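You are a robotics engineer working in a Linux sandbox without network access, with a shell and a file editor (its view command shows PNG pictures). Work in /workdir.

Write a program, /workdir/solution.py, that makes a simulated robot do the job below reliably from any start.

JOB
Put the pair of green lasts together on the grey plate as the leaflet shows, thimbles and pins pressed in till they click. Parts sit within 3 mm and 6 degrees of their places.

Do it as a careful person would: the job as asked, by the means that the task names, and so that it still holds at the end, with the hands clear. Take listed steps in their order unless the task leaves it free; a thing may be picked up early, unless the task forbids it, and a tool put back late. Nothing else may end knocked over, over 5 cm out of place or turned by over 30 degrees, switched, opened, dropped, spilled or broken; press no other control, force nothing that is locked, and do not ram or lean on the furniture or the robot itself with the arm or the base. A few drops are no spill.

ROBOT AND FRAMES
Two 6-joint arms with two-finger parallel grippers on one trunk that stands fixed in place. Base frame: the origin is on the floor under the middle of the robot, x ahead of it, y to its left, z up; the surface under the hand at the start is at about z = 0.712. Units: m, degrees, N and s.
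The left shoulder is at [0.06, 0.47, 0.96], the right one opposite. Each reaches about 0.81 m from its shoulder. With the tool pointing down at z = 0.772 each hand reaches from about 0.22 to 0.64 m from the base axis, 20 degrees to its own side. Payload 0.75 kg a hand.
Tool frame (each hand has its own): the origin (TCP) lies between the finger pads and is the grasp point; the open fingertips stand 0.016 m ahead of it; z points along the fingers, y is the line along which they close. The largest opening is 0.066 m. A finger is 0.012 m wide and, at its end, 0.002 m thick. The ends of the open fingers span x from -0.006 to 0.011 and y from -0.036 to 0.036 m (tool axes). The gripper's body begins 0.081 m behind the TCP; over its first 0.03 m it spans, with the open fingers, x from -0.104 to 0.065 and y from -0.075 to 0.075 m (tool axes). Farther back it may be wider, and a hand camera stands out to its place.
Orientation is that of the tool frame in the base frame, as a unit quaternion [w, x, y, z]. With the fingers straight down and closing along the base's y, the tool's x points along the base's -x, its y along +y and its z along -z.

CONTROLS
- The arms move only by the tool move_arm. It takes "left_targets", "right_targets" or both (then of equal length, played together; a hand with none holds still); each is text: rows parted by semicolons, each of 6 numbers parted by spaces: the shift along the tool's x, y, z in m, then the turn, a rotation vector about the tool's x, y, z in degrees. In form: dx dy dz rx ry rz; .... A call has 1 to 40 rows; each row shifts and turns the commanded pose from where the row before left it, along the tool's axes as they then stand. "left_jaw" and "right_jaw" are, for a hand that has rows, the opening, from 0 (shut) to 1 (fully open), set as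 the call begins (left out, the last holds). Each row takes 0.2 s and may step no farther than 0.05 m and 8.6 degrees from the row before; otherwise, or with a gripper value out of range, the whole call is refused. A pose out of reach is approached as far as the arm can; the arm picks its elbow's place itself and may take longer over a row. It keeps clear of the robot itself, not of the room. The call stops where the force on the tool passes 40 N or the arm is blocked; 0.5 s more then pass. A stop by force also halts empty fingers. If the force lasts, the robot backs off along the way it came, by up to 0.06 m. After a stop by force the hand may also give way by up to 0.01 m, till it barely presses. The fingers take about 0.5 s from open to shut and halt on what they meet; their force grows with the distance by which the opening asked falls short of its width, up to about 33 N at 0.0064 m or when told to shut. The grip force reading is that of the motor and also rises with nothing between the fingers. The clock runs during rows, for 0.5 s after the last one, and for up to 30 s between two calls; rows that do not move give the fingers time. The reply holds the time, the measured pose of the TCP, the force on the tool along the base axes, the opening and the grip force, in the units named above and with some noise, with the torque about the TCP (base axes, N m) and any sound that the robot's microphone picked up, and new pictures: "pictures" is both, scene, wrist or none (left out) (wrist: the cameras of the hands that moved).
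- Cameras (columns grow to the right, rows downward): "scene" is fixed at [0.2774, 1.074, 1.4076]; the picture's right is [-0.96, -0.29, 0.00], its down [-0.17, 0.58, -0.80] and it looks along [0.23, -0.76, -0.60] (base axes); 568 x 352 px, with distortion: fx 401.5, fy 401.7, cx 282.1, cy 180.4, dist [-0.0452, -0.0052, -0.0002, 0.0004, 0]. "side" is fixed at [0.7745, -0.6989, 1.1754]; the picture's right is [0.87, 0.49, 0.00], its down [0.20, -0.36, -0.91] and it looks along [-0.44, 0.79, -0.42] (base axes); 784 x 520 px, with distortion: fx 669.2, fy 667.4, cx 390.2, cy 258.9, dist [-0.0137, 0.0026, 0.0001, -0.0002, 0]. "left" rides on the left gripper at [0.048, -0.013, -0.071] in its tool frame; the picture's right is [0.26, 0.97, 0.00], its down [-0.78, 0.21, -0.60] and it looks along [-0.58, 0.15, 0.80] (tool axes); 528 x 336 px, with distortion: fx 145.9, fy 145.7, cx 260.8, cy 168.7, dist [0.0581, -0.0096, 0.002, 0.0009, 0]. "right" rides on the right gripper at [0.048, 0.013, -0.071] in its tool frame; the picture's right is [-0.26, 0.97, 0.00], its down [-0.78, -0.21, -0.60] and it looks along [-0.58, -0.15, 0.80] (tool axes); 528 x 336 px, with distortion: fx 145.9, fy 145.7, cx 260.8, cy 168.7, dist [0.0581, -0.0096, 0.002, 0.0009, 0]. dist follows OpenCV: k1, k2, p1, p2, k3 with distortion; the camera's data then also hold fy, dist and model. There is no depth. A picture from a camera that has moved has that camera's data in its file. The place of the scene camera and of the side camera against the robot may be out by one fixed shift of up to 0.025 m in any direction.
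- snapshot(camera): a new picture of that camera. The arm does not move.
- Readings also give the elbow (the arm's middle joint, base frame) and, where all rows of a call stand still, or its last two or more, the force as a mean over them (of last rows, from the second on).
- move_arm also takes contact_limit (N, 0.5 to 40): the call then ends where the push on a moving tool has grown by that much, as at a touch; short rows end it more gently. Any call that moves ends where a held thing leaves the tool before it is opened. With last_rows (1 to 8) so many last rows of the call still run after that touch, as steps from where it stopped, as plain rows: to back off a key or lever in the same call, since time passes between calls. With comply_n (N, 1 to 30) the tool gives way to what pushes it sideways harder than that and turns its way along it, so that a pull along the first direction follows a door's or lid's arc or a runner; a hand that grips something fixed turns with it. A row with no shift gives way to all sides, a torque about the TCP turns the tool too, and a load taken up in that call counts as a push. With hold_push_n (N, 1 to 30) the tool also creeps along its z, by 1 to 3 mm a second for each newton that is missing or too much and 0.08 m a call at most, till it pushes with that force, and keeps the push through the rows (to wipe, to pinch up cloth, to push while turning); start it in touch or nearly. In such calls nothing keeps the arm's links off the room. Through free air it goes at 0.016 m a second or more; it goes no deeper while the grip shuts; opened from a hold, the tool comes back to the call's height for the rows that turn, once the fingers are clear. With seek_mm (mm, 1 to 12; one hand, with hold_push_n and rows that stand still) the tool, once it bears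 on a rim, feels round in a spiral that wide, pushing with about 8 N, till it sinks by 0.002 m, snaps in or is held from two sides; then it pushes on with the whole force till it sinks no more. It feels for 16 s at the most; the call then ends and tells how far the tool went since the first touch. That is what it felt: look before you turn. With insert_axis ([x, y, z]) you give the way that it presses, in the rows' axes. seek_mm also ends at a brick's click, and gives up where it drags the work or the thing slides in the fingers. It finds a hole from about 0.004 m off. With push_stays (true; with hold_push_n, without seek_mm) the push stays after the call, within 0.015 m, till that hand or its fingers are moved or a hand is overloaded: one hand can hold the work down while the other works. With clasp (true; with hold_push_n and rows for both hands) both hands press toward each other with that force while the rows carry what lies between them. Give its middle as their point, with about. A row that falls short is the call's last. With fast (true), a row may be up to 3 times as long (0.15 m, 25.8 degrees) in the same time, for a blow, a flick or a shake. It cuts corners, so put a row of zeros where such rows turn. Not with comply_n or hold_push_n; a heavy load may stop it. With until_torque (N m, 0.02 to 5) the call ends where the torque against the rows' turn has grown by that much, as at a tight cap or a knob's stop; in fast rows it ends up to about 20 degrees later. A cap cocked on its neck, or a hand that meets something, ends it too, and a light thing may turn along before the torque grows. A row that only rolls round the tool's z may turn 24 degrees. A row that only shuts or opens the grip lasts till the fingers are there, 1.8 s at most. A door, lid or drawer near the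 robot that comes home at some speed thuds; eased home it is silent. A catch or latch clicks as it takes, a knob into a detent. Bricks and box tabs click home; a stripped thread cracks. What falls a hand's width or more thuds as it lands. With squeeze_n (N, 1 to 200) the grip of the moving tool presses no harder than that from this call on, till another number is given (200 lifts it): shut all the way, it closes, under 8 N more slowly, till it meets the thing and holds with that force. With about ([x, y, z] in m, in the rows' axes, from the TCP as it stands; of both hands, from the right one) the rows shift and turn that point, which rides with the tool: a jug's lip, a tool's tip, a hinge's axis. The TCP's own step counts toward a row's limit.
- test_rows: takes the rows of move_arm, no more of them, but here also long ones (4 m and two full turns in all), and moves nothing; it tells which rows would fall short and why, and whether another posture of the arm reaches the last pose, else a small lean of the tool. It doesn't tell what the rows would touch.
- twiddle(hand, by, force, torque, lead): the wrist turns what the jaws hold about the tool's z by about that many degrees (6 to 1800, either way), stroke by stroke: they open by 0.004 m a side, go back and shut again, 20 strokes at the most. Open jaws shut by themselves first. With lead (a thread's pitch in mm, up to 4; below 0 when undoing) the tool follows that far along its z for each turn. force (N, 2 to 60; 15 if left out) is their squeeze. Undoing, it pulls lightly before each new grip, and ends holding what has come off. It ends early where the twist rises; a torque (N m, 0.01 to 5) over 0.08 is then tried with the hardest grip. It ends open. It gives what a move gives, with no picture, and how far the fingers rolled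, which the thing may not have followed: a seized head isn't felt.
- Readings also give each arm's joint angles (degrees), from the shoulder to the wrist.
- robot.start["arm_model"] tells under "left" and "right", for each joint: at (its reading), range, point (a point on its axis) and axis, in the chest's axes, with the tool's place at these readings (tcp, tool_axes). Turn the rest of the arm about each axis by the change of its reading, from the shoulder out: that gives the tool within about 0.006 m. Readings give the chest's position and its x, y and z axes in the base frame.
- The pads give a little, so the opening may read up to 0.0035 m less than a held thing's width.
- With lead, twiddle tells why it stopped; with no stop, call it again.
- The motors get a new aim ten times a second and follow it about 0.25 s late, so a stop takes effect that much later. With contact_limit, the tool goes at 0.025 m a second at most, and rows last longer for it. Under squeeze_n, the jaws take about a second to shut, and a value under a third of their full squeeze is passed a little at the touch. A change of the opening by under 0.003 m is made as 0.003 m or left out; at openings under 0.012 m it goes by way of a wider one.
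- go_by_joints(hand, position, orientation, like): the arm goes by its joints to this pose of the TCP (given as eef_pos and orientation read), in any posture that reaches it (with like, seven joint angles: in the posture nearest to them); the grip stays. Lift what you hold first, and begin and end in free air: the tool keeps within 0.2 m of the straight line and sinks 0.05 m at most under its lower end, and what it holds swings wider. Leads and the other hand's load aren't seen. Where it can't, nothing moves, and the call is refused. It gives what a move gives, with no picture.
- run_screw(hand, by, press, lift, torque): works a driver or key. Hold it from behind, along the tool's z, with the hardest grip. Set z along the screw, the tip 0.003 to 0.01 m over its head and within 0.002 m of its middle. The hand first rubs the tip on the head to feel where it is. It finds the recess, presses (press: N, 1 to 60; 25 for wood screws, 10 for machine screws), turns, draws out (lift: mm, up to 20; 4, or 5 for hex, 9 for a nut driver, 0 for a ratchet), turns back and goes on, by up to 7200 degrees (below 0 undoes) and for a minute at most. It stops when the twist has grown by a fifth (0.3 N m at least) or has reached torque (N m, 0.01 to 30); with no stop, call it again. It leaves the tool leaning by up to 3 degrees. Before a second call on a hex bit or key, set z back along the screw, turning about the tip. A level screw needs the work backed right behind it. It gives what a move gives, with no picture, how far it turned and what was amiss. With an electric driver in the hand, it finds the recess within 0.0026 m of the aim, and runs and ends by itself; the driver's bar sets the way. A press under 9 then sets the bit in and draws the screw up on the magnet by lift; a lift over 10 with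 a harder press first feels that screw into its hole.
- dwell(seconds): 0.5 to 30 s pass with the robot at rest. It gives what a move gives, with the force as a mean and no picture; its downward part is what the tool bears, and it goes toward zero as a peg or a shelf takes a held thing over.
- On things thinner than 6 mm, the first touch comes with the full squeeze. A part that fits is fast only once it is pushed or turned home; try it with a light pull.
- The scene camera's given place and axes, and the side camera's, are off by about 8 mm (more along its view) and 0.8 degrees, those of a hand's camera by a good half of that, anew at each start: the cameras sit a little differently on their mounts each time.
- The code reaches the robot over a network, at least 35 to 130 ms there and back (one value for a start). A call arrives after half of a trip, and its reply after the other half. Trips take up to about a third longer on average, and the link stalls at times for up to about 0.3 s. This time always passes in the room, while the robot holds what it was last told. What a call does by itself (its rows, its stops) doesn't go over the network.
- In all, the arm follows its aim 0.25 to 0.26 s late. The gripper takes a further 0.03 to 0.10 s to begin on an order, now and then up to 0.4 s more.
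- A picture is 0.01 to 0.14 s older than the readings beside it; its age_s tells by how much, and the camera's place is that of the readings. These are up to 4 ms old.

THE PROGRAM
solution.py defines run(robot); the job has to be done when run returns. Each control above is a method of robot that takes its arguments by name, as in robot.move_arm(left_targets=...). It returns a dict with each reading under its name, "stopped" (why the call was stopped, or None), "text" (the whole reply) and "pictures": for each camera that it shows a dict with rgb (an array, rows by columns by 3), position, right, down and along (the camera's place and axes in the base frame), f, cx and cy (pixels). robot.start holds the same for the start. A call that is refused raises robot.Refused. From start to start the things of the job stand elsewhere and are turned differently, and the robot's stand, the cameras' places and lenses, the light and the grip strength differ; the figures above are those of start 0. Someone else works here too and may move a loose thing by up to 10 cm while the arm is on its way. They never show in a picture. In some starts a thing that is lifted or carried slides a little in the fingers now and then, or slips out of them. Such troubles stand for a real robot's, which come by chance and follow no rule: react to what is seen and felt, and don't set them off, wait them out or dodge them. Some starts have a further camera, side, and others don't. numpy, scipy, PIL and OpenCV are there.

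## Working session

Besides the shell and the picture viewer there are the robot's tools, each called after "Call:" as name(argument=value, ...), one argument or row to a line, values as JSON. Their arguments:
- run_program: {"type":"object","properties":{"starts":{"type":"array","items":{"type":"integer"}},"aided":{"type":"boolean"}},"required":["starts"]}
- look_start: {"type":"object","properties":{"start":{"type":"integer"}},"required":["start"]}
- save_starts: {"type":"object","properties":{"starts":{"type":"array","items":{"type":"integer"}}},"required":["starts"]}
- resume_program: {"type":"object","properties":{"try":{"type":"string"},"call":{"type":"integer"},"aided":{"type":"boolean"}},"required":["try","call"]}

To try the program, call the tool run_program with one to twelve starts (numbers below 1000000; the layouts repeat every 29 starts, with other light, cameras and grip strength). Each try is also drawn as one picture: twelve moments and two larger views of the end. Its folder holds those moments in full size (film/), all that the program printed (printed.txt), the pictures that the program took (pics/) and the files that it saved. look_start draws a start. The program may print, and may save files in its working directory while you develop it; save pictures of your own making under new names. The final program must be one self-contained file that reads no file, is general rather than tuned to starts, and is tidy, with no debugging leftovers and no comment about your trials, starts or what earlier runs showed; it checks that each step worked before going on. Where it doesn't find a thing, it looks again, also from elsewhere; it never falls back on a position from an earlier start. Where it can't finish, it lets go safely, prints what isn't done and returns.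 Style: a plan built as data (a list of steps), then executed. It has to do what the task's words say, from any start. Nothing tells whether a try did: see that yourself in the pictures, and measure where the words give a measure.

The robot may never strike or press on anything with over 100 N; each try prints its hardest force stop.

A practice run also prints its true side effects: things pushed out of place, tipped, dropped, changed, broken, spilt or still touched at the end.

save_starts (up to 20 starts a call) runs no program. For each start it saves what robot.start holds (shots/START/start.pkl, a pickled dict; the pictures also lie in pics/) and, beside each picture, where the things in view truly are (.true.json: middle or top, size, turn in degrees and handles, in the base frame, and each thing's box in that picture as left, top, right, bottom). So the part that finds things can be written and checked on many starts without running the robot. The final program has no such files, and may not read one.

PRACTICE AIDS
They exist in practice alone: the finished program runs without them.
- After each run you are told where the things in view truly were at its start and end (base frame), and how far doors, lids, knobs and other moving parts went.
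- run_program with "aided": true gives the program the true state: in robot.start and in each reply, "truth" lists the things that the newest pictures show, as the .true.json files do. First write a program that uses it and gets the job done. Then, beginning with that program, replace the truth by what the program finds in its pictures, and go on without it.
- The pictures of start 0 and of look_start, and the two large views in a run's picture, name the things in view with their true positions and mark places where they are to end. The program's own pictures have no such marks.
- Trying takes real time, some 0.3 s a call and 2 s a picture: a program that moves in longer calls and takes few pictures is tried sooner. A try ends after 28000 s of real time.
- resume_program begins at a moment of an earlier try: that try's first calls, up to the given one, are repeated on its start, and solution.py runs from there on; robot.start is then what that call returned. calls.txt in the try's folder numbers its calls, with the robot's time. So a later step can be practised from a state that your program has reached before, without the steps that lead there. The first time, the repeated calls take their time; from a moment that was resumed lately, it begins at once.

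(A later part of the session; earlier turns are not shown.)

```bash
cd /workdir && cat src/60_bench.py src/65_survey.py
```

```text
# ---------------------------------------------------------------- travelling and looking

def attitude(toward, lean, yaw):
    """A tool that points down, turned by `yaw`, with its fingers tipped by `lean` toward a heading."""
    return about("z", toward) @ about("y", -lean) @ about("z", yaw - toward) @ DOWN


def route(arm, tool, bulk, terrain):
    """Joint angles out from under the slab and straight up, across above everything, and likewise down to a pose."""
    end = joints_for(arm.side, tool, 0)
    require(end is not None, f"the {arm.side} arm cannot reach a pose")

    def column(angles):
        path = [angles]
        for way, length in ((AHEAD, overhung), (UP, terrain.climb)):
            foot = chain(arm.side, path[-1])[0]
            if length(carry(foot, bulk)):
                path += line(arm.side, path[-1], shifted(foot, way * length(carry(foot, bulk))), 0.02)
        return path

    up, down = column(arm.angles), column(end)[::-1]
    span = np.abs(down[0] - up[-1])
    across = np.linspace(up[-1], down[0], int(span[:3].max() / 3 + span.max() / 12) + 3)
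    lifts = np.zeros(len(across))
    for k, angles in enumerate(across[1:-1], 1):
        while lifts[k] < 25 and terrain.climb(carry(chain(arm.side, angles - [0, lifts[k], 0, 0, 0, 0])[0], bulk)) > 2 * MM:
            lifts[k] += 0.5
    across[1:-1, 1] -= np.maximum.reduce([lifts[:-2], lifts[1:-1], lifts[2:]])
    return up[1:], list(across[1:]), down[1:]


def vantage(arm, target, distance, rotation, terrain):
    """The pose in which a hand's camera sees a point beside the fingers, or None if the arm cannot take it."""
    eye = target - distance * rotation @ about("y", -4)[:, 2]
    tool = pose(eye - rotation @ arm.mount.value[:3, 3], rotation)
    if overhung(np.linspace(eye, target, 20), SLAB_BOTTOM) or joints_for(arm.side, tool, 6) is None:
        return None
    return tool if terrain.gaps(carry(tool, arm.bulk()), terrain.wide).min() > 0.015 else None


class Bench:
    """Both arms and all the things."""

    def __init__(self, robot):
        self.belief = Belief()
        self.arms = {side: Arm(robot, side, self.belief) for side in SIGN}
        kinds = {"plate": PLATE, "rack": RACK, "tie": TIE, "rest": REST}
        for side in SIGN:
            kinds.update({f"{side} body": BODY[side], f"{side} block": BLOCK[side], f"{side} heel plate": HEEL,
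                          f"{side} thimble": THIMBLE, f"{side} pin": PIN})
        self.things = {name: Thing(self.belief, name, kind) for name, kind in kinds.items()}
        self.plate, self.cleared, self.duds = self.things["plate"], np.zeros((0, 3)), []
        self.worker = self.arms["left"]

    def standing(self):
        return [thing for thing in self.things.values() if thing.known and not thing.holder]

    def nearest(self, point):
        return self.arms["left" if point[1] > 0 else "right"]

    def other(self, arm):
        return self.arms["right" if arm.side == "left" else "left"]

    def clear(self, thing):
        """Notes that the bench is free of clutter as far as a thing that was surely seen."""
        self.cleared, thing.checked = np.r_[self.cleared, thing.points[::5]], True

    def terrain(self, without=None):
        """The terrain without one thing. What is held is carried low, as long as all the other things are known."""
        floor = min(without.points[:, 2].min(), TABLE) if without and without.known else TABLE
        low = self.worker.held and all(thing.known or thing.kind.radius < 0.03 for thing in self.things.values())
        return Terrain([thing for thing in self.standing() if thing is not without], self.cleared, floor, 0.018 if low else CLUTTER_HEIGHT)

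    def drive(self, arm, tool, opening=None, descend=True):
        bulk = np.r_[arm.bulk(), arm.bulk(opening)]
        up, across, down = route(arm, tool, bulk, self.terrain())
        arm.parked, descend = False, descend or bool(overhung(carry(tool, bulk)))
        if opening is not None and len(up) > 1:
            arm.follow(up)
            up = []
        arm.follow(up + across + down * descend, opening)

    def park(self, arm):
        if not arm.parked:
            self.drive(arm, arm.home)
            arm.go_home()

    def travel(self, arm, tool, opening=None, descend=True):
        """Takes one arm to a pose, or to the travelling height if that is straight above it, with the other arm out of its way."""
        self.park(self.other(arm))
        self.worker = arm
        self.drive(arm, tool, opening, descend)

    def assist(self, arm, target):
        """Brings the other hand's camera, if it can come, to see a point under this hand from the side."""
        helper, terrain, options = self.other(arm), self.terrain(), []
        if not helper.parked:
            return
        hand = KDTree(np.concatenate([carry(arm.tool, hand_points(arm.opening)) + UP * h for h in (-0.025, 0, 0.025)]))
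        for distance, lean, aside, yaw in itertools.product((0.14, 0.17, 0.2, 0.23), (35, 45, 55, 65), range(-75, 76, 15),
                                                            (0, 60, -60, 120, -120, 180)):
            toward = heading(target - shoulder(helper.side)) + aside
            rotation = attitude(toward, lean, toward + yaw)
            merit = (0.6 + abs(rotation[:, 2] @ arm.tool[:3, 1])) * np.sin(lean * DEG) / (distance + 0.05) - abs(yaw) / 600
            options.append((merit, distance, rotation))
        for _, distance, rotation in sorted(options, key=lambda option: -option[0]):
            tool = vantage(helper, target, distance, rotation, terrain)
            if tool is None:
                continue
            ray = np.linspace(target, carry(tool, helper.mount.value[:3, 3]), 16)[4:]
            if hand.query(ray)[0].min() < 0.015 or terrain.gaps(ray, terrain.near).min() < 5 * MM:
                continue
            path = sum(route(helper, tool, helper.bulk(WIDEST), terrain), [])[::-1]
            if all(hand.query(carry(chain(helper.side, angles)[0], helper.bulk(WIDEST)))[0].min() > 0.035 for angles in path):
                return self.drive(helper, tool, WIDEST)

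    def viewpoint(self, arm, target, distance, yaw=None, lean=0, aside=0):
        """A pose, as near as can be to the one asked, from which a hand's camera sees a point."""
        toward, terrain = heading(target - shoulder(arm.side)), self.terrain()
        yaw = toward if yaw is None else yaw
        for further, more, spin in itertools.product((0, 0.025, 0.05, 0.08), (0, 8, 16, 24, 32, 40, 50, -10, -20),
                                                     (0, 30, -30, 60, -60, 180)):
            tool = vantage(arm, target, distance + further, attitude(toward + aside * (more < 20), lean + more, yaw + spin), terrain)
            if tool is not None:
                return tool
        return None

    def aim_at(self, arm, target, distance, yaw=0, lean=0, aside=0):
        """Turns a camera on a point, and tells whether it could; the turn of the tool counts from the arm's direction."""
        tool = self.viewpoint(arm, target, distance, heading(target - shoulder(arm.side)) + yaw, lean, aside)
        if tool is not None:
            self.travel(arm, tool, WIDEST)
        return tool is not None

    def photograph(self, arm):
        view, other = arm.picture(), self.other(arm)
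        if arm.opening > 0.06 and np.trace(arm.mount.doubt[:3, :3]) > (0.4 * MM) ** 2:
            self.sight_fingers(view, arm)
        mask_fingers(view, arm.tool, arm.opening)
        if not other.parked:
            fingers = fingers_mesh(other.opening)
            view.screens = [carry(other.tool, fingers.points)[fingers.triangles]]
        return view

    def look(self, arm, target=None, leeway=None):
        """Takes a picture and learns from every known thing in it; returns the view and the fit of the target."""
        view = self.photograph(arm)
        things = [thing for thing in self.things.values() if thing.known and thing.checked and thing.kind is not REST]
        for thing in things:
            if thing is not self.plate and not thing.holder:
                thing.pose.loosen(loose_doubt(0.25, 0.25 * MM / thing.kind.radius / DEG))
        order = sorted(things, key=lambda thing: (thing.holder not in (None, arm), thing is not target, -thing.kind.radius))
        fits = {thing: self.sight(view, arm, thing, leeway=leeway if thing is target else None) for thing in order}
        return view, fits.get(target)

    def sight_fingers(self, view, arm):
        """Learns where the camera sits on the hand from where it sees the fingers; tells whether it sees them."""
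        tool = arm.tool
        rates = self.belief.rates([(arm.mount, -lever(tool[:3, 3] - view.camera[:3, 3]) @ np.kron(np.eye(2), tool[:3, :3]))])
        doubt = rates @ self.belief.doubt @ rates.T + spread(0.3, 0.3)
        fit = Fit(view, fingers_mesh(arm.opening), tool, doubt, blurs=(14, 12, 10, 8, 6, 5, 4, 3, 2, 1.4, 1, 0.7))
        if fit.quality > 0.6:
            self.belief.learn(rates, doubt, step_to(tool, fit.frame), fit.doubt)
            view.camera = arm.camera
        return fit.quality > 0.6

    def around(self, view, thing):
        """A copy of a view that knows which other things may be seen before or behind a thing."""
        view = copy.copy(view)
        for other in self.things.values():
            if other.known and other is not thing:
                rays = np.array([thing.middle, other.middle]) - view.camera[:3, 3]
                reach = np.arcsin(np.minimum([thing.kind.radius, other.kind.radius] / np.linalg.norm(rays, axis=1), 1))
                if angle(*rays) < reach.sum() / DEG:
                    triangles = [other.points[other.kind.mesh.triangles]]
                    view.screens, view.greenery = view.screens + triangles, view.greenery + triangles * (other.kind in GREEN)
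        return view

    def sight(self, view, arm, thing, hints=(), leeway=None):
        """Fits one thing to a fresh view, and learns from it if the fit is sound.

        The further doubt `leeway` is granted only if the thing then fits clearly better. Otherwise a thing
        in the camera's own hand looks as it did before, and teaches nothing.
        """
        frame, ray = thing.frame, thing.middle - view.camera[:3, 3]
        place, distance = frame[:3, 3], np.linalg.norm(ray)
        if distance > 0.26 + thing.kind.radius * 1.5 or not view.shows(thing.points[::3]).any():
            return None
        terms = [(arm.mount, -lever(place - view.camera[:3, 3]) @ np.kron(np.eye(2), arm.tool[:3, :3]))]
        terms += [(estimate, -effect) for estimate, effect in arm.effects(place)]
        if thing.holder:
            terms += [(thing.pose, np.kron(np.eye(2), thing.holder.tool[:3, :3]))] + thing.holder.effects(place)
        else:
            terms += [(thing.pose, np.eye(6))]
        rates = self.belief.rates(terms)
        blur = 0.002 * distance / thing.kind.radius
        doubt = rates @ self.belief.doubt @ rates.T + spread(1.2 * distance, blur / DEG)
        doubt[:3, :3] += np.outer(ray, ray) * blur ** 2
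        fit = best_fit(self.around(view, thing), thing.kind.mesh, frame, doubt, hints)
        if leeway is not None:
            axes = rates[:, thing.pose.slot]
            moved = best_fit(self.around(view, thing), thing.kind.mesh, frame, doubt + axes @ leeway @ axes.T)
            if moved.sound and min(moved.worth - fit.worth, moved.quality - fit.quality) > (0.14 if thing.holder in (None, arm) else 0.07):
                thing.pose.loosen(leeway)
                return self.sight(view, arm, thing, [moved.frame])
        if fit.sound and (leeway is None or thing.holder is not arm):
            self.belief.learn(rates, doubt, step_to(frame, fit.frame), fit.doubt)
            view.camera = arm.camera
        return fit


# ---------------------------------------------------------------- surveying the bench

OVERVIEWS = [(0.40, 0.02), (0.33, 0.05), (0.48, 0.05), (0.40, 0.2), (0.36, -0.12)]
# Views of the plate for calibration: distance, turn of the tool, lean, and the lean's direction.
CALIBRATION_VIEWS = [(0.24, 70, 15, 0), (0.2, 0, 32, 50), (0.2, -80, 32, -50), (0.18, -150, 15, 0), (0.17, 150, 35, 0)]
CLOSE_VIEWS, FURTHER_VIEWS = [(50, 25, 50), (-20, 5, 0)], [(-70, 35, -60), (140, 20, 0)]
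# Marks for how well a thing fits the pictures.
SURE, LIKELY, DOUBTFUL, UNLIKELY = 0.66, 0.61, 0.55, 0.48
SWEEPS = {"left": (0.04, 0.115, 0.19, 0.265, 0.33), "right": (0.04, 0.115, 0.19, 0.265, 0.34, 0.41, 0.47)}


def find_fingers(bench, arm):
    """Shows a camera its fingers in a blend of pictures from several places, in which nothing else keeps its outline."""
    views = [arm.picture() for x, y in OVERVIEWS if bench.aim_at(arm, np.array([x, y * SIGN[arm.side], TABLE]), 0.33)]
    views[-1].rgb = np.mean([view.rgb for view in views], 0)
    require(bench.sight_fingers(views[-1], arm), f"the {arm.side} camera does not see its fingers")


def find_plate(bench, arm):
    """Looks for the plate from high up, from one place after another."""
    plate, bordered = bench.plate, plate_mesh(border=True)
    for x, y in [plate.frame[:2, 3]] * plate.known + [(x, y * SIGN[arm.side]) for x, y in OVERVIEWS]:
        tool = bench.viewpoint(arm, np.array([x, y, TABLE]), 0.33, yaw=0)
        if tool is None:
            continue
        bench.travel(arm, tool, WIDEST)
        view = bench.photograph(arm)
        guesses = Chart([view], (0.2, -0.35), (0.7, 0.35), 4 * MM).candidates(bordered, PLATE.lies, 3)
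        fit = max((best_fit(view, bordered, guess @ at(yaw=yaw), spread([5, 5, 10], 3))
                   for _, guess in guesses for yaw in (0, 90, 180, 270)), key=lambda fit: fit.worth)
        if fit.weakest > 0.5 and fit.worth > 0.6:
            if not plate.known:
                plate.put(flat(*fit.frame[:2, 3], heading(fit.frame[:, 0])), loose_doubt(30, 8))
            fit = bench.sight(view, arm, plate, [fit.frame])
            if fit and fit.sound:
                plate.checked = True
                return
    raise Setback("the plate is not in sight")


def views_of(bench, arm, target, ways):
    """Pictures of a point, each taken at a distance, a turn of the tool, a lean, and a direction of that lean."""
    return [bench.look(arm)[0] for way in ways if bench.aim_at(arm, target, *way)]


def sweep(bench, arm, ahead=0.0):
    """Overlapping pictures of the bench, in a row from the plate outward on the arm's own side."""
    views, sign = [], SIGN[arm.side]
    for offset in SWEEPS[arm.side]:
        tool = bench.viewpoint(arm, bench.plate.frame[:3, 3] + [ahead, sign * offset, 0], 0.22, -90 * sign)
        if tool is not None:
            bench.travel(arm, tool, WIDEST)
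            views.append(bench.look(arm)[0])
    return views


def tinge(view, kind, frame):
    """How far the picture is too colourful where a thing would be, if that is a grey one."""
    points = carry(frame, kind.middle + 0.6 * (kind.mesh.points - kind.middle))
    colours = view.sample(view.rgb, view.pixels(points)[None])[0]
    return kind.grey * max(np.median(np.ptp(colours, axis=1) / (colours.max(1) + 25)) - 0.13, 0)


def plain_mark(view, kind, fit):
    return fit.quality - tinge(view, kind, fit.frame)


def strict_mark(view, kind, fit):
    """For close views of things of no telling colour: each corner has to show, on edges that run its way."""
    corners = (carry(inverse(fit.frame), fit.line.points) > kind.middle) @ [1, 2, 4]
    shown = (np.bincount(corners, fit.trust, 8) + 0.4) / (np.bincount(corners, minlength=8) + 2)
    crossing = (unit(view.sample(view.slope(0, 1), fit.line.pixels[None])[0]) * fit.line.across).sum(1)
    return 0.8 * shown.mean() + 0.76 * (crossing ** 2).mean() - 0.4 * tinge(view, kind, fit.frame) - 0.35


def appraise(views, kind, guess, doubt=loose_doubt(3, 10), judge=plain_mark):
    """How well a thing at about a guessed pose fits the nearest views, and its better pose."""
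    middle, marks, jitter, later = carry(guess, kind.middle), [], spread(0.8, 0.3), doubt / 5
    views = [view for view in views if view.shows(carry(guess, kind.mesh.points)).mean() > 0.7]
    for view in sorted(views, key=lambda view: np.linalg.norm(view.camera[:3, 3] - middle))[:5 if kind.grey else 3]:
        fit = best_fit(view, kind.mesh, guess, doubt + jitter)
        if fit.count:
            marks.append(judge(view, kind, fit) - 0.003 * fit.surprise)
        if fit.worth > FAIR:
            guess = nudged(guess, doubt @ np.linalg.solve(doubt + jitter, step_to(guess, fit.frame)))
            doubt = later
    return (sum(marks) + 0.12) / (len(marks) + 0.3), guess


def likeliest(views, kind, guesses, doubt=loose_doubt(3, 10), judge=plain_mark):
    """The best mark and pose of a thing near any of some scored guesses, whichever way round."""
    found = [(mark + 0.7 * score, frame) for score, guess in guesses
             for mark, frame in (appraise(views, kind, lookalike, doubt, judge) for lookalike in kind.lookalikes(guess))]
    return max(found + [(0, None)], key=lambda pair: pair[0])


def scan(bench, views, thing, rest, low, high, apart=22 * MM):
    """Scored guesses at where a thing rests within a stretch of the bench, and the views without its neighbours."""
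    kind, small = thing.kind, thing.kind.radius < 0.035
    foot, terrain = TABLE + carry(rest, kind.mesh.points)[:, 2].min(), bench.terrain(without=thing)
    neighbours = [other.points for other in bench.standing() if other is not thing and other.points[:, 2].min() > foot - 8 * MM]
    views = [view.without(neighbours) for view in views]
    guesses = Chart(views, low, high, 1.5 * MM if small else 3 * MM).candidates(kind.mesh, rest, 100, apart)
    guesses = [(score, guess) for score, guess in guesses if abs(terrain.height(carry(guess, kind.middle)) - foot) < 5 * MM]
    return views, guesses[:4 if kind in GREEN else 30 + 4 * len(bench.duds)]


def identify(bench, views, thing, rests, low, high):
    """Puts a thing where it most likely rests within a stretch of the bench, or leaves it unknown."""
    thing.known, thing.checked, found = False, False, []
    for rest in rests:
        masked, guesses = scan(bench, views, thing, rest, low, high)
        fresh = [pair for pair in guesses if all(np.linalg.norm(pair[1][:3, 3] - dud) > 0.015 for dud, _ in bench.duds)]
        found.append(likeliest(masked, thing.kind, fresh, thing.leeway))
    mark, frame = max(found, key=lambda pair: pair[0])
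    if mark > DOUBTFUL:
        thing.put(frame, loose_doubt(2, 4))


def find_pin(bench, views, pin):
    """Puts a pin in whichever hole of the rack shows one that is not spoken for."""
    rack, pin.known = bench.things["rack"], False
    holes = [rack.frame @ at(x) @ PIN.stands for x in RACK_HOLES] * rack.known
    others = [thing.frame[:3, 3] for thing in bench.standing() if thing.kind is PIN]
    found = [appraise(views, PIN, hole) for hole in holes if all(np.linalg.norm(hole[:3, 3] - o) > 0.015 for o in others)]
    mark, frame = max(found + [(0.5, None)], key=lambda pair: pair[0])
    if frame is not None:
        pin.put(frame, spread([1.5, 1.5, 0.3], 1.5))


def seek(bench, views, thing, low, high):
    """Searches a stretch of the bench for a thing, and for what it stands on."""
    if thing.kind is PIN:
        find_pin(bench, views, thing)
        if thing.known or not thing.fallen:
            return
    if thing.kind is TIE:
        bench.things["rest"].known = False
        identify(bench, views, thing, [TIE.stands], low, high)
        if thing.known:
            bench.things["rest"].put(thing.frame @ inverse(TIE.stands), loose_doubt(1, 1))
    else:
        identify(bench, views, thing, thing.rests, low, high)


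def stretch(bench, side=None):
    """The corners of the part of the bench where the parts lie, or of one side of it."""
    x, y = bench.plate.frame[:2, 3]
    return (x - 0.17, y - 0.53 * (side != "left")), (x + 0.17, y + 0.36 * (side != "right"))


def survey(bench, plate, attempt):
    """Calibrates both arms on the plate and finds the parts; the tall ones must be known before any is moved."""
    views = []
    for arm in bench.arms.values():
        arm.go_home()
    for arm in bench.arms.values():
        find_fingers(bench, arm)
        find_plate(bench, arm)
        views_of(bench, arm, plate.middle, CALIBRATION_VIEWS)
        views += sweep(bench, arm)
    plate.pose.observe(plate.frame, spread(0.02, 0.01))
    bench.clear(plate)
    parts = sorted((thing for thing in bench.things.values() if thing.kind not in (PLATE, REST)),
                   key=lambda thing: (thing.kind.grey, -thing.kind.radius))
    for thing in parts:
        seek(bench, views, thing, *stretch(bench, thing.name.split()[0] if thing.kind in GREEN else None))
        if thing.known and not thing.kind.grey:
            bench.clear(thing)
    for thing in parts:
        if not thing.checked and thing.kind is not RACK and attempt < 2 - thing.kind.grey:
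            locate(bench, thing, attempt)
    for kind in (HEEL, THIMBLE, PIN):
        left, right = (thing for thing in bench.things.values() if thing.kind is kind)
        if left.known and right.known and left.middle[1] < right.middle[1]:
            left.pose, right.pose = right.pose, left.pose
            left.checked, right.checked = right.checked, left.checked
    return True


def inspect(bench, thing):
    """Looks at a resting thing closely from two sides, or four if in doubt. Returns its mark and its pose."""
    thing.pose.value = thing.kind.levelled(thing.frame)
    kind, middle, doubt, thing.checked, views = thing.kind, thing.middle, thing.leeway, False, []
    judge = strict_mark if kind.grey and middle[2] < TABLE + 0.03 else plain_mark
    for ways in (CLOSE_VIEWS, FURTHER_VIEWS):
        views += views_of(bench, bench.nearest(middle), middle, [(0.11 + kind.radius, *way) for way in ways])
        screened, guesses = [bench.around(view, thing) for view in views], [thing.frame]
        mark, frame = likeliest(screened, kind, [(0, thing.frame)], doubt, judge)
        if mark < SURE:
            corners = middle[:2] + np.array([[-1], [1]]) * (0.03 + kind.radius)
            for rest in thing.fallen and thing.rests or [centred(thing.frame)]:
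                guesses += [guess for _, guess in scan(bench, views, thing, rest, *corners, 7 * MM)[1][:6]]
            mark, frame = likeliest(screened, kind, [(0, guess) for guess in guesses], doubt, judge)
        say(f"     inspect {thing.name} mark {mark:.2f} at {np.round(frame[:3, 3] / MM) if mark else ''}")
        if not UNLIKELY < mark < SURE:
            break
    twins = [other for other in bench.standing() if other.kind is kind and other.seated and other is not thing]
    if mark and any(np.linalg.norm((frame - twin.frame)[:3, 3]) < 0.01 for twin in twins):
        mark = 0
    return mark - 0.04 * thing.fallen, frame


def inspections(bench, thing):
    """Inspects the places where a thing may be: where it was, around there, and then all over the bench."""
    was, bench.duds = thing.middle if thing.known else None, [dud for dud in bench.duds if dud[1] < UNLIKELY]
    if thing.known:
        yield inspect(bench, thing)
    for nearby in (True, False)[was is None:]:
        corners = stretch(bench)
        if nearby:
            arm, spot = bench.nearest(was), np.r_[was[:2], TABLE]
            views = sum((views_of(bench, arm, spot + [0, dy, 0], [(0.2, 90 * np.sign(dy))]) for dy in (-0.07, 0, 0.07)), [])
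            corners = np.clip(np.clip(was[:2], *corners) + [[-0.14], [0.14]], *corners)
        else:
            views = sum((sweep(bench, arm, ahead) for arm in bench.arms.values() for ahead in (-0.06, 0.06)), [])
        if thing.kind is PIN:
            seek(bench, views, bench.things["rack"], *corners)
        for _ in range(2 if nearby else 5):
            seek(bench, views, thing, *corners)
            if not thing.known:
                break
            place, sighting = thing.frame[:3, 3], inspect(bench, thing)
            bench.duds.append((place, sighting[0]))
            yield sighting


def locate(bench, thing, attempt):
    """Makes sure where a loose thing is. A doubtful sighting counts only if there is no better one anywhere."""
    best = (DOUBTFUL - 0.006 * attempt, None)
    for sighting in inspections(bench, thing):
        best = max(best, sighting, key=lambda pair: pair[0])
        if best[0] > LIKELY:
            break
    mark, frame = best
    thing.known = thing.checked = frame is not None
    require(thing.known, f"the {thing.name} is not in sight")
    thing.put(frame, loose_doubt(2, 3) + spread([0, 0, 1], [2, 2, 0]) * thing.fallen)
    bench.duds = []
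    if mark > LIKELY:
        bench.clear(thing)
```

```bash
cd /workdir && cat src/80_work.py src/90_run.py
```

```text
# ---------------------------------------------------------------- picking and placing

# Where a part is tried, in mm from where its seat is seen, till it goes in.
TRIALS = [(0, 0), (0, 0), (0, 0), (1.2, 0), (-1.2, 0), (0, 1.2), (0, -1.2)]
HOVER = 4 * MM


def sees(bench, arm, thing, leeway=None, worth=0.0):
    fit = bench.look(arm, thing, leeway)[1]
    return fit is not None and fit.sound and fit.worth > worth


def about_pads(arm, mm, degrees):
    """The doubt of a held thing that may slide and turn about the place where the fingers touch it."""
    carried = lever(arm.held.pose.value[:3, 3] - arm.grasp.pad)
    return carried @ spread(mm, degrees) @ carried.T


def grips(arm):
    return max(arm.grasp.width - 7 * MM, 1.2 * MM) < arm.opening < arm.grasp.width + 4 * MM


def watch(bench, arm):
    """Makes sure that the held thing is still in the fingers, and learns how it may have slid."""
    play, seen = arm.grasp.play + 1, False
    for eye in (eye for eye in (arm, bench.other(arm)) if not eye.parked):
        for scale in (1, 2.5):
            seen |= sees(bench, eye, arm.held, about_pads(arm, [3 * scale, 0.5, 3 * scale], [play, 8 * scale, play]))
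            if seen:
                break
        require(grips(arm), f"the {arm.held.name} has left the fingers")


def is_fast(bench, arm):
    """Tugs at a thimble or a pin that is held over its hole. It is fast if the last comes along, which is then set down again."""
    thing, start, spot = arm.held, arm.tool, arm.held.middle
    if thing.kind not in PRESSES or np.hypot(*SEATS[thing.name].error(bench, thing)[:2]) > 0.02:
        return False
    last = bench.things[thing.name.split()[0] + " body"]
    arm.rise(0.013)
    fit = best_fit(bench.around(bench.photograph(arm), last), last.kind.mesh, last.frame, spread([1, 1, 6], [2, 2, 1]))
    fast = fit.sound and (carry(fit.frame @ inverse(last.frame), spot) - spot)[2] > 4.5 * MM
    note(f"tug {fit.worth:.2f} {(carry(fit.frame @ inverse(last.frame), spot) - spot)[2] / MM:.1f} of {(thing.middle - spot)[2] / MM:.1f}", arm, last)
    if fast:
        arm.glide(start, arm.grasp.pad, LIGHT_TOUCH)
        thing.pose.reset(inverse(arm.grasp.tool), spread(2, 3))
    return fast


def let_go(arm):
    arm.held.detach()
    arm.grip(min(arm.grasp.width + 8 * MM, arm.grasp.opening))
    arm.rise(0.03)


def confirms(bench, arm, thing):
    """Whether a thing lies under the fingers, and the way round it was thought to."""
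    view, fit = bench.look(arm, thing, loose_doubt(3, 6))
    if fit is None or fit.worth < 0.6:
        mark, frame = likeliest([bench.around(view, thing)], thing.kind, [(0, thing.frame)])
        if mark > 0.58 and np.linalg.norm(step_to(thing.frame, frame)[3:]) > 1:
            thing.put(frame, loose_doubt(2, 3))
            thing.measured, fit = True, None
    return fit is not None and fit.sound


def reach(bench, arm, thing, grasp):
    """Brings the fingers to where they are to hold a thing."""
    kind, held, terrain = thing.kind, inverse(grasp.tool), bench.terrain(without=thing)
    planned = stance(arm.side, kind, thing.frame, grasp.tool, grasp.hand, terrain)[1]

    def goal(height):
        return shifted(kind.aligned(thing.frame, planned @ held) @ grasp.tool, UP * height)

    bench.travel(arm, goal(0.03), grasp.opening, descend=False)
    for height in (0.03, 5 * MM):
        grasp.require_sight(sees(bench, arm, thing, loose_doubt(3, 6)), f"the {thing.name} is not where it was")
        arm.approach(goal(height), grasp.pad)
    grasp.require_sight(confirms(bench, arm, thing), f"the {thing.name} does not lie as it seemed to")
    if not grasp.width:
        arm.grip(0)
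    if grasp.low and (not grasp.width or terrain.gaps(carry(goal(0), grasp.hand), terrain.near).min() < 5 * MM):
        arm.settle(goal(3.5 * MM), grasp.pad, 0.9 * MM, 1.5 * MM, 4)
        arm.glide(goal(-4 * MM), grasp.pad, LIGHT_TOUCH)
    else:
        arm.settle(goal(0), grasp.pad, 0.9 * MM, 0.8 * MM, 6)
    note("at grasp", arm, thing, arm.miss(goal(0), grasp.pad))


def take(bench, arm, thing, grasp):
    """Closes the fingers on a thing."""
    reach(bench, arm, thing, grasp)
    arm.grasp, thing.origin = grasp, thing.frame
    if grasp.low:
        arm.ease()
        note("eased", arm, thing)
    arm.grip(min(grasp.width + 3 * MM, grasp.opening))
    arm.grip(0, grasp.squeeze)
    require(grips(arm), f"the fingers have missed the {thing.name}")
    thing.pose.loosen(spread([1.5, 1.5, 0.3], [1, 1, 4]))
    thing.attach(arm)
    thing.pose.observe(thing.kind.aligned(inverse(grasp.tool), thing.pose.value),
                       about_pads(arm, [20, 35 * grasp.width + 0.1, 20], [grasp.play, 30, grasp.play]))


def pick(bench, arm, thing, grasp):
    """Takes a thing and lifts it clear, unless it turns out to be fast in its hole."""
    stood = thing.stands
    take(bench, arm, thing, grasp)
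    sees(bench, arm, thing)
    if is_fast(bench, arm):
        return let_go(arm)
    if stood:
        require(arm.glide(shifted(arm.tool, UP * 0.02), grasp.pad, 28, 0.03, 4 * MM) < 5 * MM, f"the {thing.name} is stuck")
    arm.rise(0.02)
    watch(bench, arm)
    note("lifted", arm, thing, step_to(thing.kind.aligned(inverse(grasp.tool), thing.pose.value), thing.pose.value))


class Delivery:
    """The way of a held thing into a seat."""

    def __init__(self, bench, arm, seat):
        self.bench, self.arm, self.seat, self.thing = bench, arm, seat, arm.held
        self.depth, self.aside = seat.entry - seat.release, seat.aside
        frame, terrain = shifted(seat.frame(bench), UP * seat.release), bench.terrain()
        for held in (inverse(self.thing.pose.value), arm.grasp.tool):
            value, self.planned = stance(arm.side, self.thing.kind, frame, held, arm.grasp.hand, terrain, self.depth + 0.02)
            if value < BLOCKED:
                break

    @property
    def tip(self):
        return carry(self.thing.pose.value, self.seat.tip)

    def goal(self, height):
        frame = self.thing.kind.aligned(self.seat.frame(self.bench) @ pose(self.aside), self.planned @ self.thing.pose.value)
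        return shifted(frame @ inverse(self.thing.pose.value), UP * height)

    def miss(self, height):
        return self.arm.miss(self.goal(height), self.tip)

    def askew(self):
        """Whether the thing has turned so far in the fingers that the hand has to come anew."""
        return np.linalg.norm(self.miss(0)[3:]) > 7 * DEG

    def come_near(self):
        self.bench.travel(self.arm, self.goal(self.seat.entry + 0.012), descend=False)
        for height in (0.012, HOVER + 2 * MM):
            watch(self.bench, self.arm)
            if self.askew():
                return
            self.arm.approach(self.goal(self.seat.entry + height), self.tip)

    def line_up(self, aside):
        """Hovers over the seat till the pictures agree; tells whether it came to that."""
        self.aside, height = aside, self.seat.entry + HOVER
        for _ in range(4):
            watch(self.bench, self.arm)
            note("hover", self.arm, self.thing, self.miss(height))
            if self.askew():
                return False
            off = np.hypot(*self.miss(height)[:2])
            self.arm.settle(self.goal(height), self.tip, 0.7 * MM, 2 * MM, 6)
            if off < 2 * MM:
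                break
        return True

    def lower(self):
        """Lowers the thing and tells whether it went in; if not, it is lifted off again."""
        self.arm.glide(self.goal(self.seat.release - 0.5 * MM), self.tip, self.seat.force, self.depth - 2 * MM)
        if self.seat.release:
            watch(self.bench, self.arm)
        miss = self.miss(self.seat.release)
        note("down", self.arm, self.thing, miss)
        sunk = -miss[2] < max(2.8 * MM, self.depth - 5.7 * MM) and np.hypot(*miss[:2]) < 4 * MM
        if not self.depth or sunk or is_fast(self.bench, self.arm):
            return True
        self.arm.rise(max(self.miss(self.seat.entry + HOVER)[2], HOVER))
        return False


def place(bench, arm, seat):
    """Brings the held thing into a seat and lets it go. The other hand's camera helps with pins and after a miss."""
    thing, way = arm.held, None
    for count, trial in enumerate(TRIALS):
        if way is None or way.askew():
            way = Delivery(bench, arm, seat)
            way.come_near()
            if way.askew():
                continue
        if count or thing.stands and thing.kind is PIN:
            bench.assist(arm, carry(thing.frame, seat.tip) + UP * 5 * MM)
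        if way.line_up(np.r_[trial + thing.nudge, 0] * MM) and way.lower():
            thing.pose.value = thing.pose.value @ inverse(seat.tilt)
            return let_go(arm)
    raise Setback(f"the {thing.name} does not go in")


def check_around(bench, thing, spot, attempt):
    """Looks up the other loose parts that may have strayed to a spot where a thing is to be set down."""
    for other in bench.standing():
        loose = other is not thing and other.name in SEATS and not other.seated and not other.stands
        if loose and np.linalg.norm(other.middle - spot[:3, 3]) < STRAY + other.kind.radius + thing.kind.radius:
            locate(bench, other, attempt)


def drag(bench, arm, thing, hook, spot):
    """Draws a thing over the bench to a spot."""
    reach(bench, arm, thing, hook)
    with contextlib.suppress(Setback):
        arm.follow(line(arm.side, arm.angles, spot @ inverse(thing.frame) @ arm.tool, 0.008), push=arm.pressing(-3.5 * MM))
        arm.rise(5 * MM)
    note("dragged", arm, thing)
    thing.put(spot, loose_doubt(10, 20))
    thing.checked = False
    arm.grip(hook.opening)
    arm.rise(0.02)


def measure(bench, thing, ways):
    """Looks at a thing that was just let go over its seat, from where the hand is and then in the given ways."""
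    arm, fall = bench.worker, min(SEATS[thing.name].error(bench, thing)[2], 0)
    thing.pose.loosen(spread([1, 1, 1 - fall / MM / 2], MM / thing.kind.radius / DEG))
    thing.pose.value = shifted(thing.frame, UP * fall * 0.7)
    for base in (bench.things[name] for name in SEATS[thing.name].bases):
        base.pose.loosen(loose_doubt(0.8, 1.2) * (base.kind in BODY.values()))
    seen = [sees(bench, eye, thing, spread(3, 6)) for eye in (bench.other(arm), arm) if not eye.parked]
    for way in ways if any(seen) else CLOSE_VIEWS:
        if bench.aim_at(arm, thing.middle, 0.1 + thing.kind.radius, *way):
            seen.append(sees(bench, arm, thing, spread(3, 6), 0.56))
    note(f"measured {np.array(seen, int)}", arm, thing, SEATS[thing.name].error(bench, thing))
    require(any(seen[-2:]), f"the {thing.name} is not seen in its place")


def sits(bench, thing, limits, allowance=1.0):
    """Whether a thing is on its seat within limits: sideways and upward in mm, tilted and turned in degrees."""
    seat = SEATS[thing.name]
    error = seat.error(bench, thing, seat.datum)
    off = np.hypot(*error[:2]) / MM, -error[2] / MM, np.hypot(*error[3:5]) / DEG, abs(error[5]) / DEG
    return bool((np.array(off) < np.array(limits) * allowance).all())


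def trust_seat(bench, thing):
    """Takes in that a thing stands level on its seat."""
    thing.pose.loosen(spread([0, 0, 0.5], [0.5, 0.5, 0]))
    thing.pose.observe(nudged(thing.frame, SEATS[thing.name].error(bench, thing)), spread([3, 3, 0.1], [0.1, 0.1, 3]))


# ---------------------------------------------------------------- after a setback

def put_back(bench, arm):
    """Returns a thing that is still in the fingers to where it was taken from."""
    thing = arm.held
    if thing and grips(arm) and not is_fast(bench, arm):
        racked = thing.kind.stands is not None and thing.origin[2, 2] > 0.9
        arm.rise(0.015)
        place(bench, arm, Seat([], thing.origin, tip=SEATS[thing.name].tip / MM, entry=18 * racked))


def open_hand(bench, arm):
    """Opens the fingers. What they held is reckoned to have dropped on its seat, on its old place, or between."""
    thing = arm.held
    if thing:
        thing.detach()
        below = shifted(thing.origin, (thing.frame - thing.origin)[:3, 3] * [1, 1, 0])
        near = [frame for frame in (thing.origin, SEATS[thing.name].frame(bench)) if np.hypot(*(frame - below)[:2, 3]) < 0.025]
        thing.put((near + [below])[0], loose_doubt(10, 20))
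        thing.checked, thing.fallen = False, True
    if not arm.parked:
        arm.grip(np.clip(arm.opening + 8 * MM, 0.02, WIDEST))


def recover(bench):
    """Empties the working hand and takes both arms to their resting poses."""
    arm = bench.worker
    for remedy, subject in [(put_back, arm), (open_hand, arm)] + [(Bench.park, bench.other(arm)), (Bench.park, arm)] * 2:
        try:
            remedy(bench, subject)
        except MISHAPS as setback:
            print(f"While recovering: {setback}")
            say(f"!!!! recovering: {setback}")


# ---------------------------------------------------------------- the steps of the job

def fit(bench, thing, attempt):
    """Moves a part to its seat, or to a spot from which it can be taken there. Tells whether it now sits."""
    seat, askew, thing.measured = SEATS[thing.name], thing.measured, False
    if not askew:
        locate(bench, thing, attempt)
    if askew or not sits(bench, thing, seat.limits, 1.5):
        arm, grasp, target = choose(bench, thing, seat)
        if target is not seat:
            check_around(bench, thing, target.local, attempt)
            arm, grasp, target = choose(bench, thing, seat)
        note(f"== {thing.name} cost {thing.cost:.1f} {'seat' if target is seat else 'relay'}", arm, thing)
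        if grasp.width:
            pick(bench, arm, thing, grasp)
        else:
            drag(bench, arm, thing, grasp, target.local)
        if arm.held:
            place(bench, arm, target)
        if target is not seat:
            return False
    final, thing.fallen = thing.kind not in (HEEL, *PRESSES), True
    measure(bench, thing, CLOSE_VIEWS * final)
    thing.seated = sits(bench, thing, seat.limits, 1.3 if attempt > 2 else 1)
    thing.measured = not thing.seated
    if thing.seated and final:
        trust_seat(bench, thing)
    return thing.seated


def tuck(bench, thing, attempt):
    """Draws the fingertips over the rim of a heel plate's pocket, both ways. Tells whether it is felt and seen to lie flush.

    If it stays on the rim, it is set in anew, a little toward its lower side.
    """
    if not thing.seated and not fit(bench, thing, attempt):
        return False
    seat, caught = SEATS[thing.name], False

    def goal(height):
        return shifted(seat.frame(bench) @ touch.tool, UP * height)

    for touches in TUCKS:
        try:
            arm, touch, _ = choose_touch(bench, thing, seat.frame(bench), touches)
        except Setback:
            continue
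        bench.travel(arm, goal(0.02), touch.opening)
        thing.pose.loosen(spread(1, 3))
        bench.look(arm)
        arm.approach(goal(5 * MM), FINGERTIP)
        arm.settle(goal(4 * MM), FINGERTIP, MM, 1.5 * MM, 4)
        arm.glide(goal(-4 * MM), FINGERTIP, LIGHT_TOUCH)
        note("tuck", arm, thing, arm.miss(goal(0), FINGERTIP))
        with contextlib.suppress(Setback):
            arm.grip(touch.width, squeeze=8)
        note("tucked", arm, thing, arm.miss(goal(0), FINGERTIP))
        caught = arm.opening > touch.width + 2.3 * MM
        if caught:
            arm.grip(arm.opening + 4 * MM)
        arm.rise(0.02)
    thing.seated = False
    measure(bench, thing, CLOSE_VIEWS)
    flush = (attempt > 2 or not caught) and sits(bench, thing, FLUSH, 1 + attempt // 2 * 0.23)
    thing.seated = flush or attempt % 2 == 0 and sits(bench, thing, seat.limits)
    thing.measured = not thing.seated
    thing.nudge = 0.7 * unit((inverse(seat.frame(bench)) @ thing.frame)[:2, 2])
    if flush:
        trust_seat(bench, thing)
    return flush


def press(bench, thing, attempt):
    """Pushes a thimble or a pin home with the fingertips. Tells whether it has clicked."""
    seat = SEATS[thing.name]
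    if not thing.seated and not fit(bench, thing, attempt):
        return False
    arm, touch, tool = choose_touch(bench, thing, seat.frame(bench), PRESSES[thing.kind])

    def goal(height):
        top = shifted(thing.frame, UP * seat.error(bench, thing)[2]) @ touch.tool
        return pose(carry(top, FINGERTIP) - tool[:3, :3] @ FINGERTIP + UP * height, tool[:3, :3])

    def proud():
        return max(-seat.error(bench, thing)[2], 0)

    bench.travel(arm, goal(max(proud() + 0.015, 0.024)), touch.opening)
    seen = sees(bench, arm, thing, spread([2, 2, 6], 4))
    arm.approach(goal(proud() + 4 * MM), FINGERTIP)
    thing.seated = sees(bench, arm, thing) or seen
    touch.require_sight(thing.seated, f"the {thing.name} is not seen in its hole")
    arm.settle(goal(proud() + 3 * MM), FINGERTIP, 0.7 * MM, 1.5 * MM, 5)
    snaps = arm.snaps
    note("press", arm, thing, arm.miss(goal(0), FINGERTIP))
    with contextlib.suppress(Setback):
        arm.glide(goal(-6 * MM), FINGERTIP, 30, 0.06, 3 * MM)
    note(f"pressed {arm.snaps - snaps}", arm, thing, arm.miss(goal(0), FINGERTIP))
    left = -arm.miss(goal(0), FINGERTIP)[2]
    thing.pose.loosen(spread([0.5, 0.5, 1], 1))
    thing.pose.value = shifted(thing.frame, UP * (np.clip(left, 0, proud()) - proud()))
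    arm.rise(0.025)
    if arm.snaps > snaps:
        trust_seat(bench, thing)
        return True
    measure(bench, thing, CLOSE_VIEWS)
    return attempt > 1 and sits(bench, thing, (2.5, 1.2, 5, 180))


# ---------------------------------------------------------------- the job

PLAN = [
    (survey, "plate"),
    (fit, "left heel plate"), (tuck, "left heel plate"), (fit, "right heel plate"), (tuck, "right heel plate"),
    (fit, "left body"), (fit, "right body"),
    (fit, "left thimble"), (press, "left thimble"), (fit, "right thimble"), (press, "right thimble"),
    (fit, "left block"), (fit, "right block"),
    (fit, "left pin"), (press, "left pin"), (fit, "right pin"), (press, "right pin"),
    (fit, "tie")]
ATTEMPTS, PATIENCE = 14, 5


def carry_out(bench, action, name):
    """Repeats a step till it is done, recovering from setbacks unless the same one keeps coming; tells whether it was."""
    complaints = []
    for attempt in range(ATTEMPTS):
        try:
            if action(bench, bench.things[name], attempt):
                return True
        except MISHAPS as setback:
            print(f"To {action.__name__} the {name}: {setback}")
            say(f"!!!! {setback}")
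            recover(bench)
            complaints.append(str(setback))
            if complaints.count(complaints[-1]) == PATIENCE:
                break
    return False


def work(bench, steps):
    """Carries out steps in their order, and returns those that are left undone."""
    for count, step in enumerate(steps):
        if not carry_out(bench, *step):
            return steps[count:]
        save(bench, str(PLAN.index(step) + 1))
    return []


def run(robot):
    bench = Bench(robot)
    undone = work(bench, PLAN)
    recover(bench)
    for action, name in undone:
        print(f"Not done: {action.__name__} the {name}")
    if not undone:
        print("Both lasts are put together and tied.")
```

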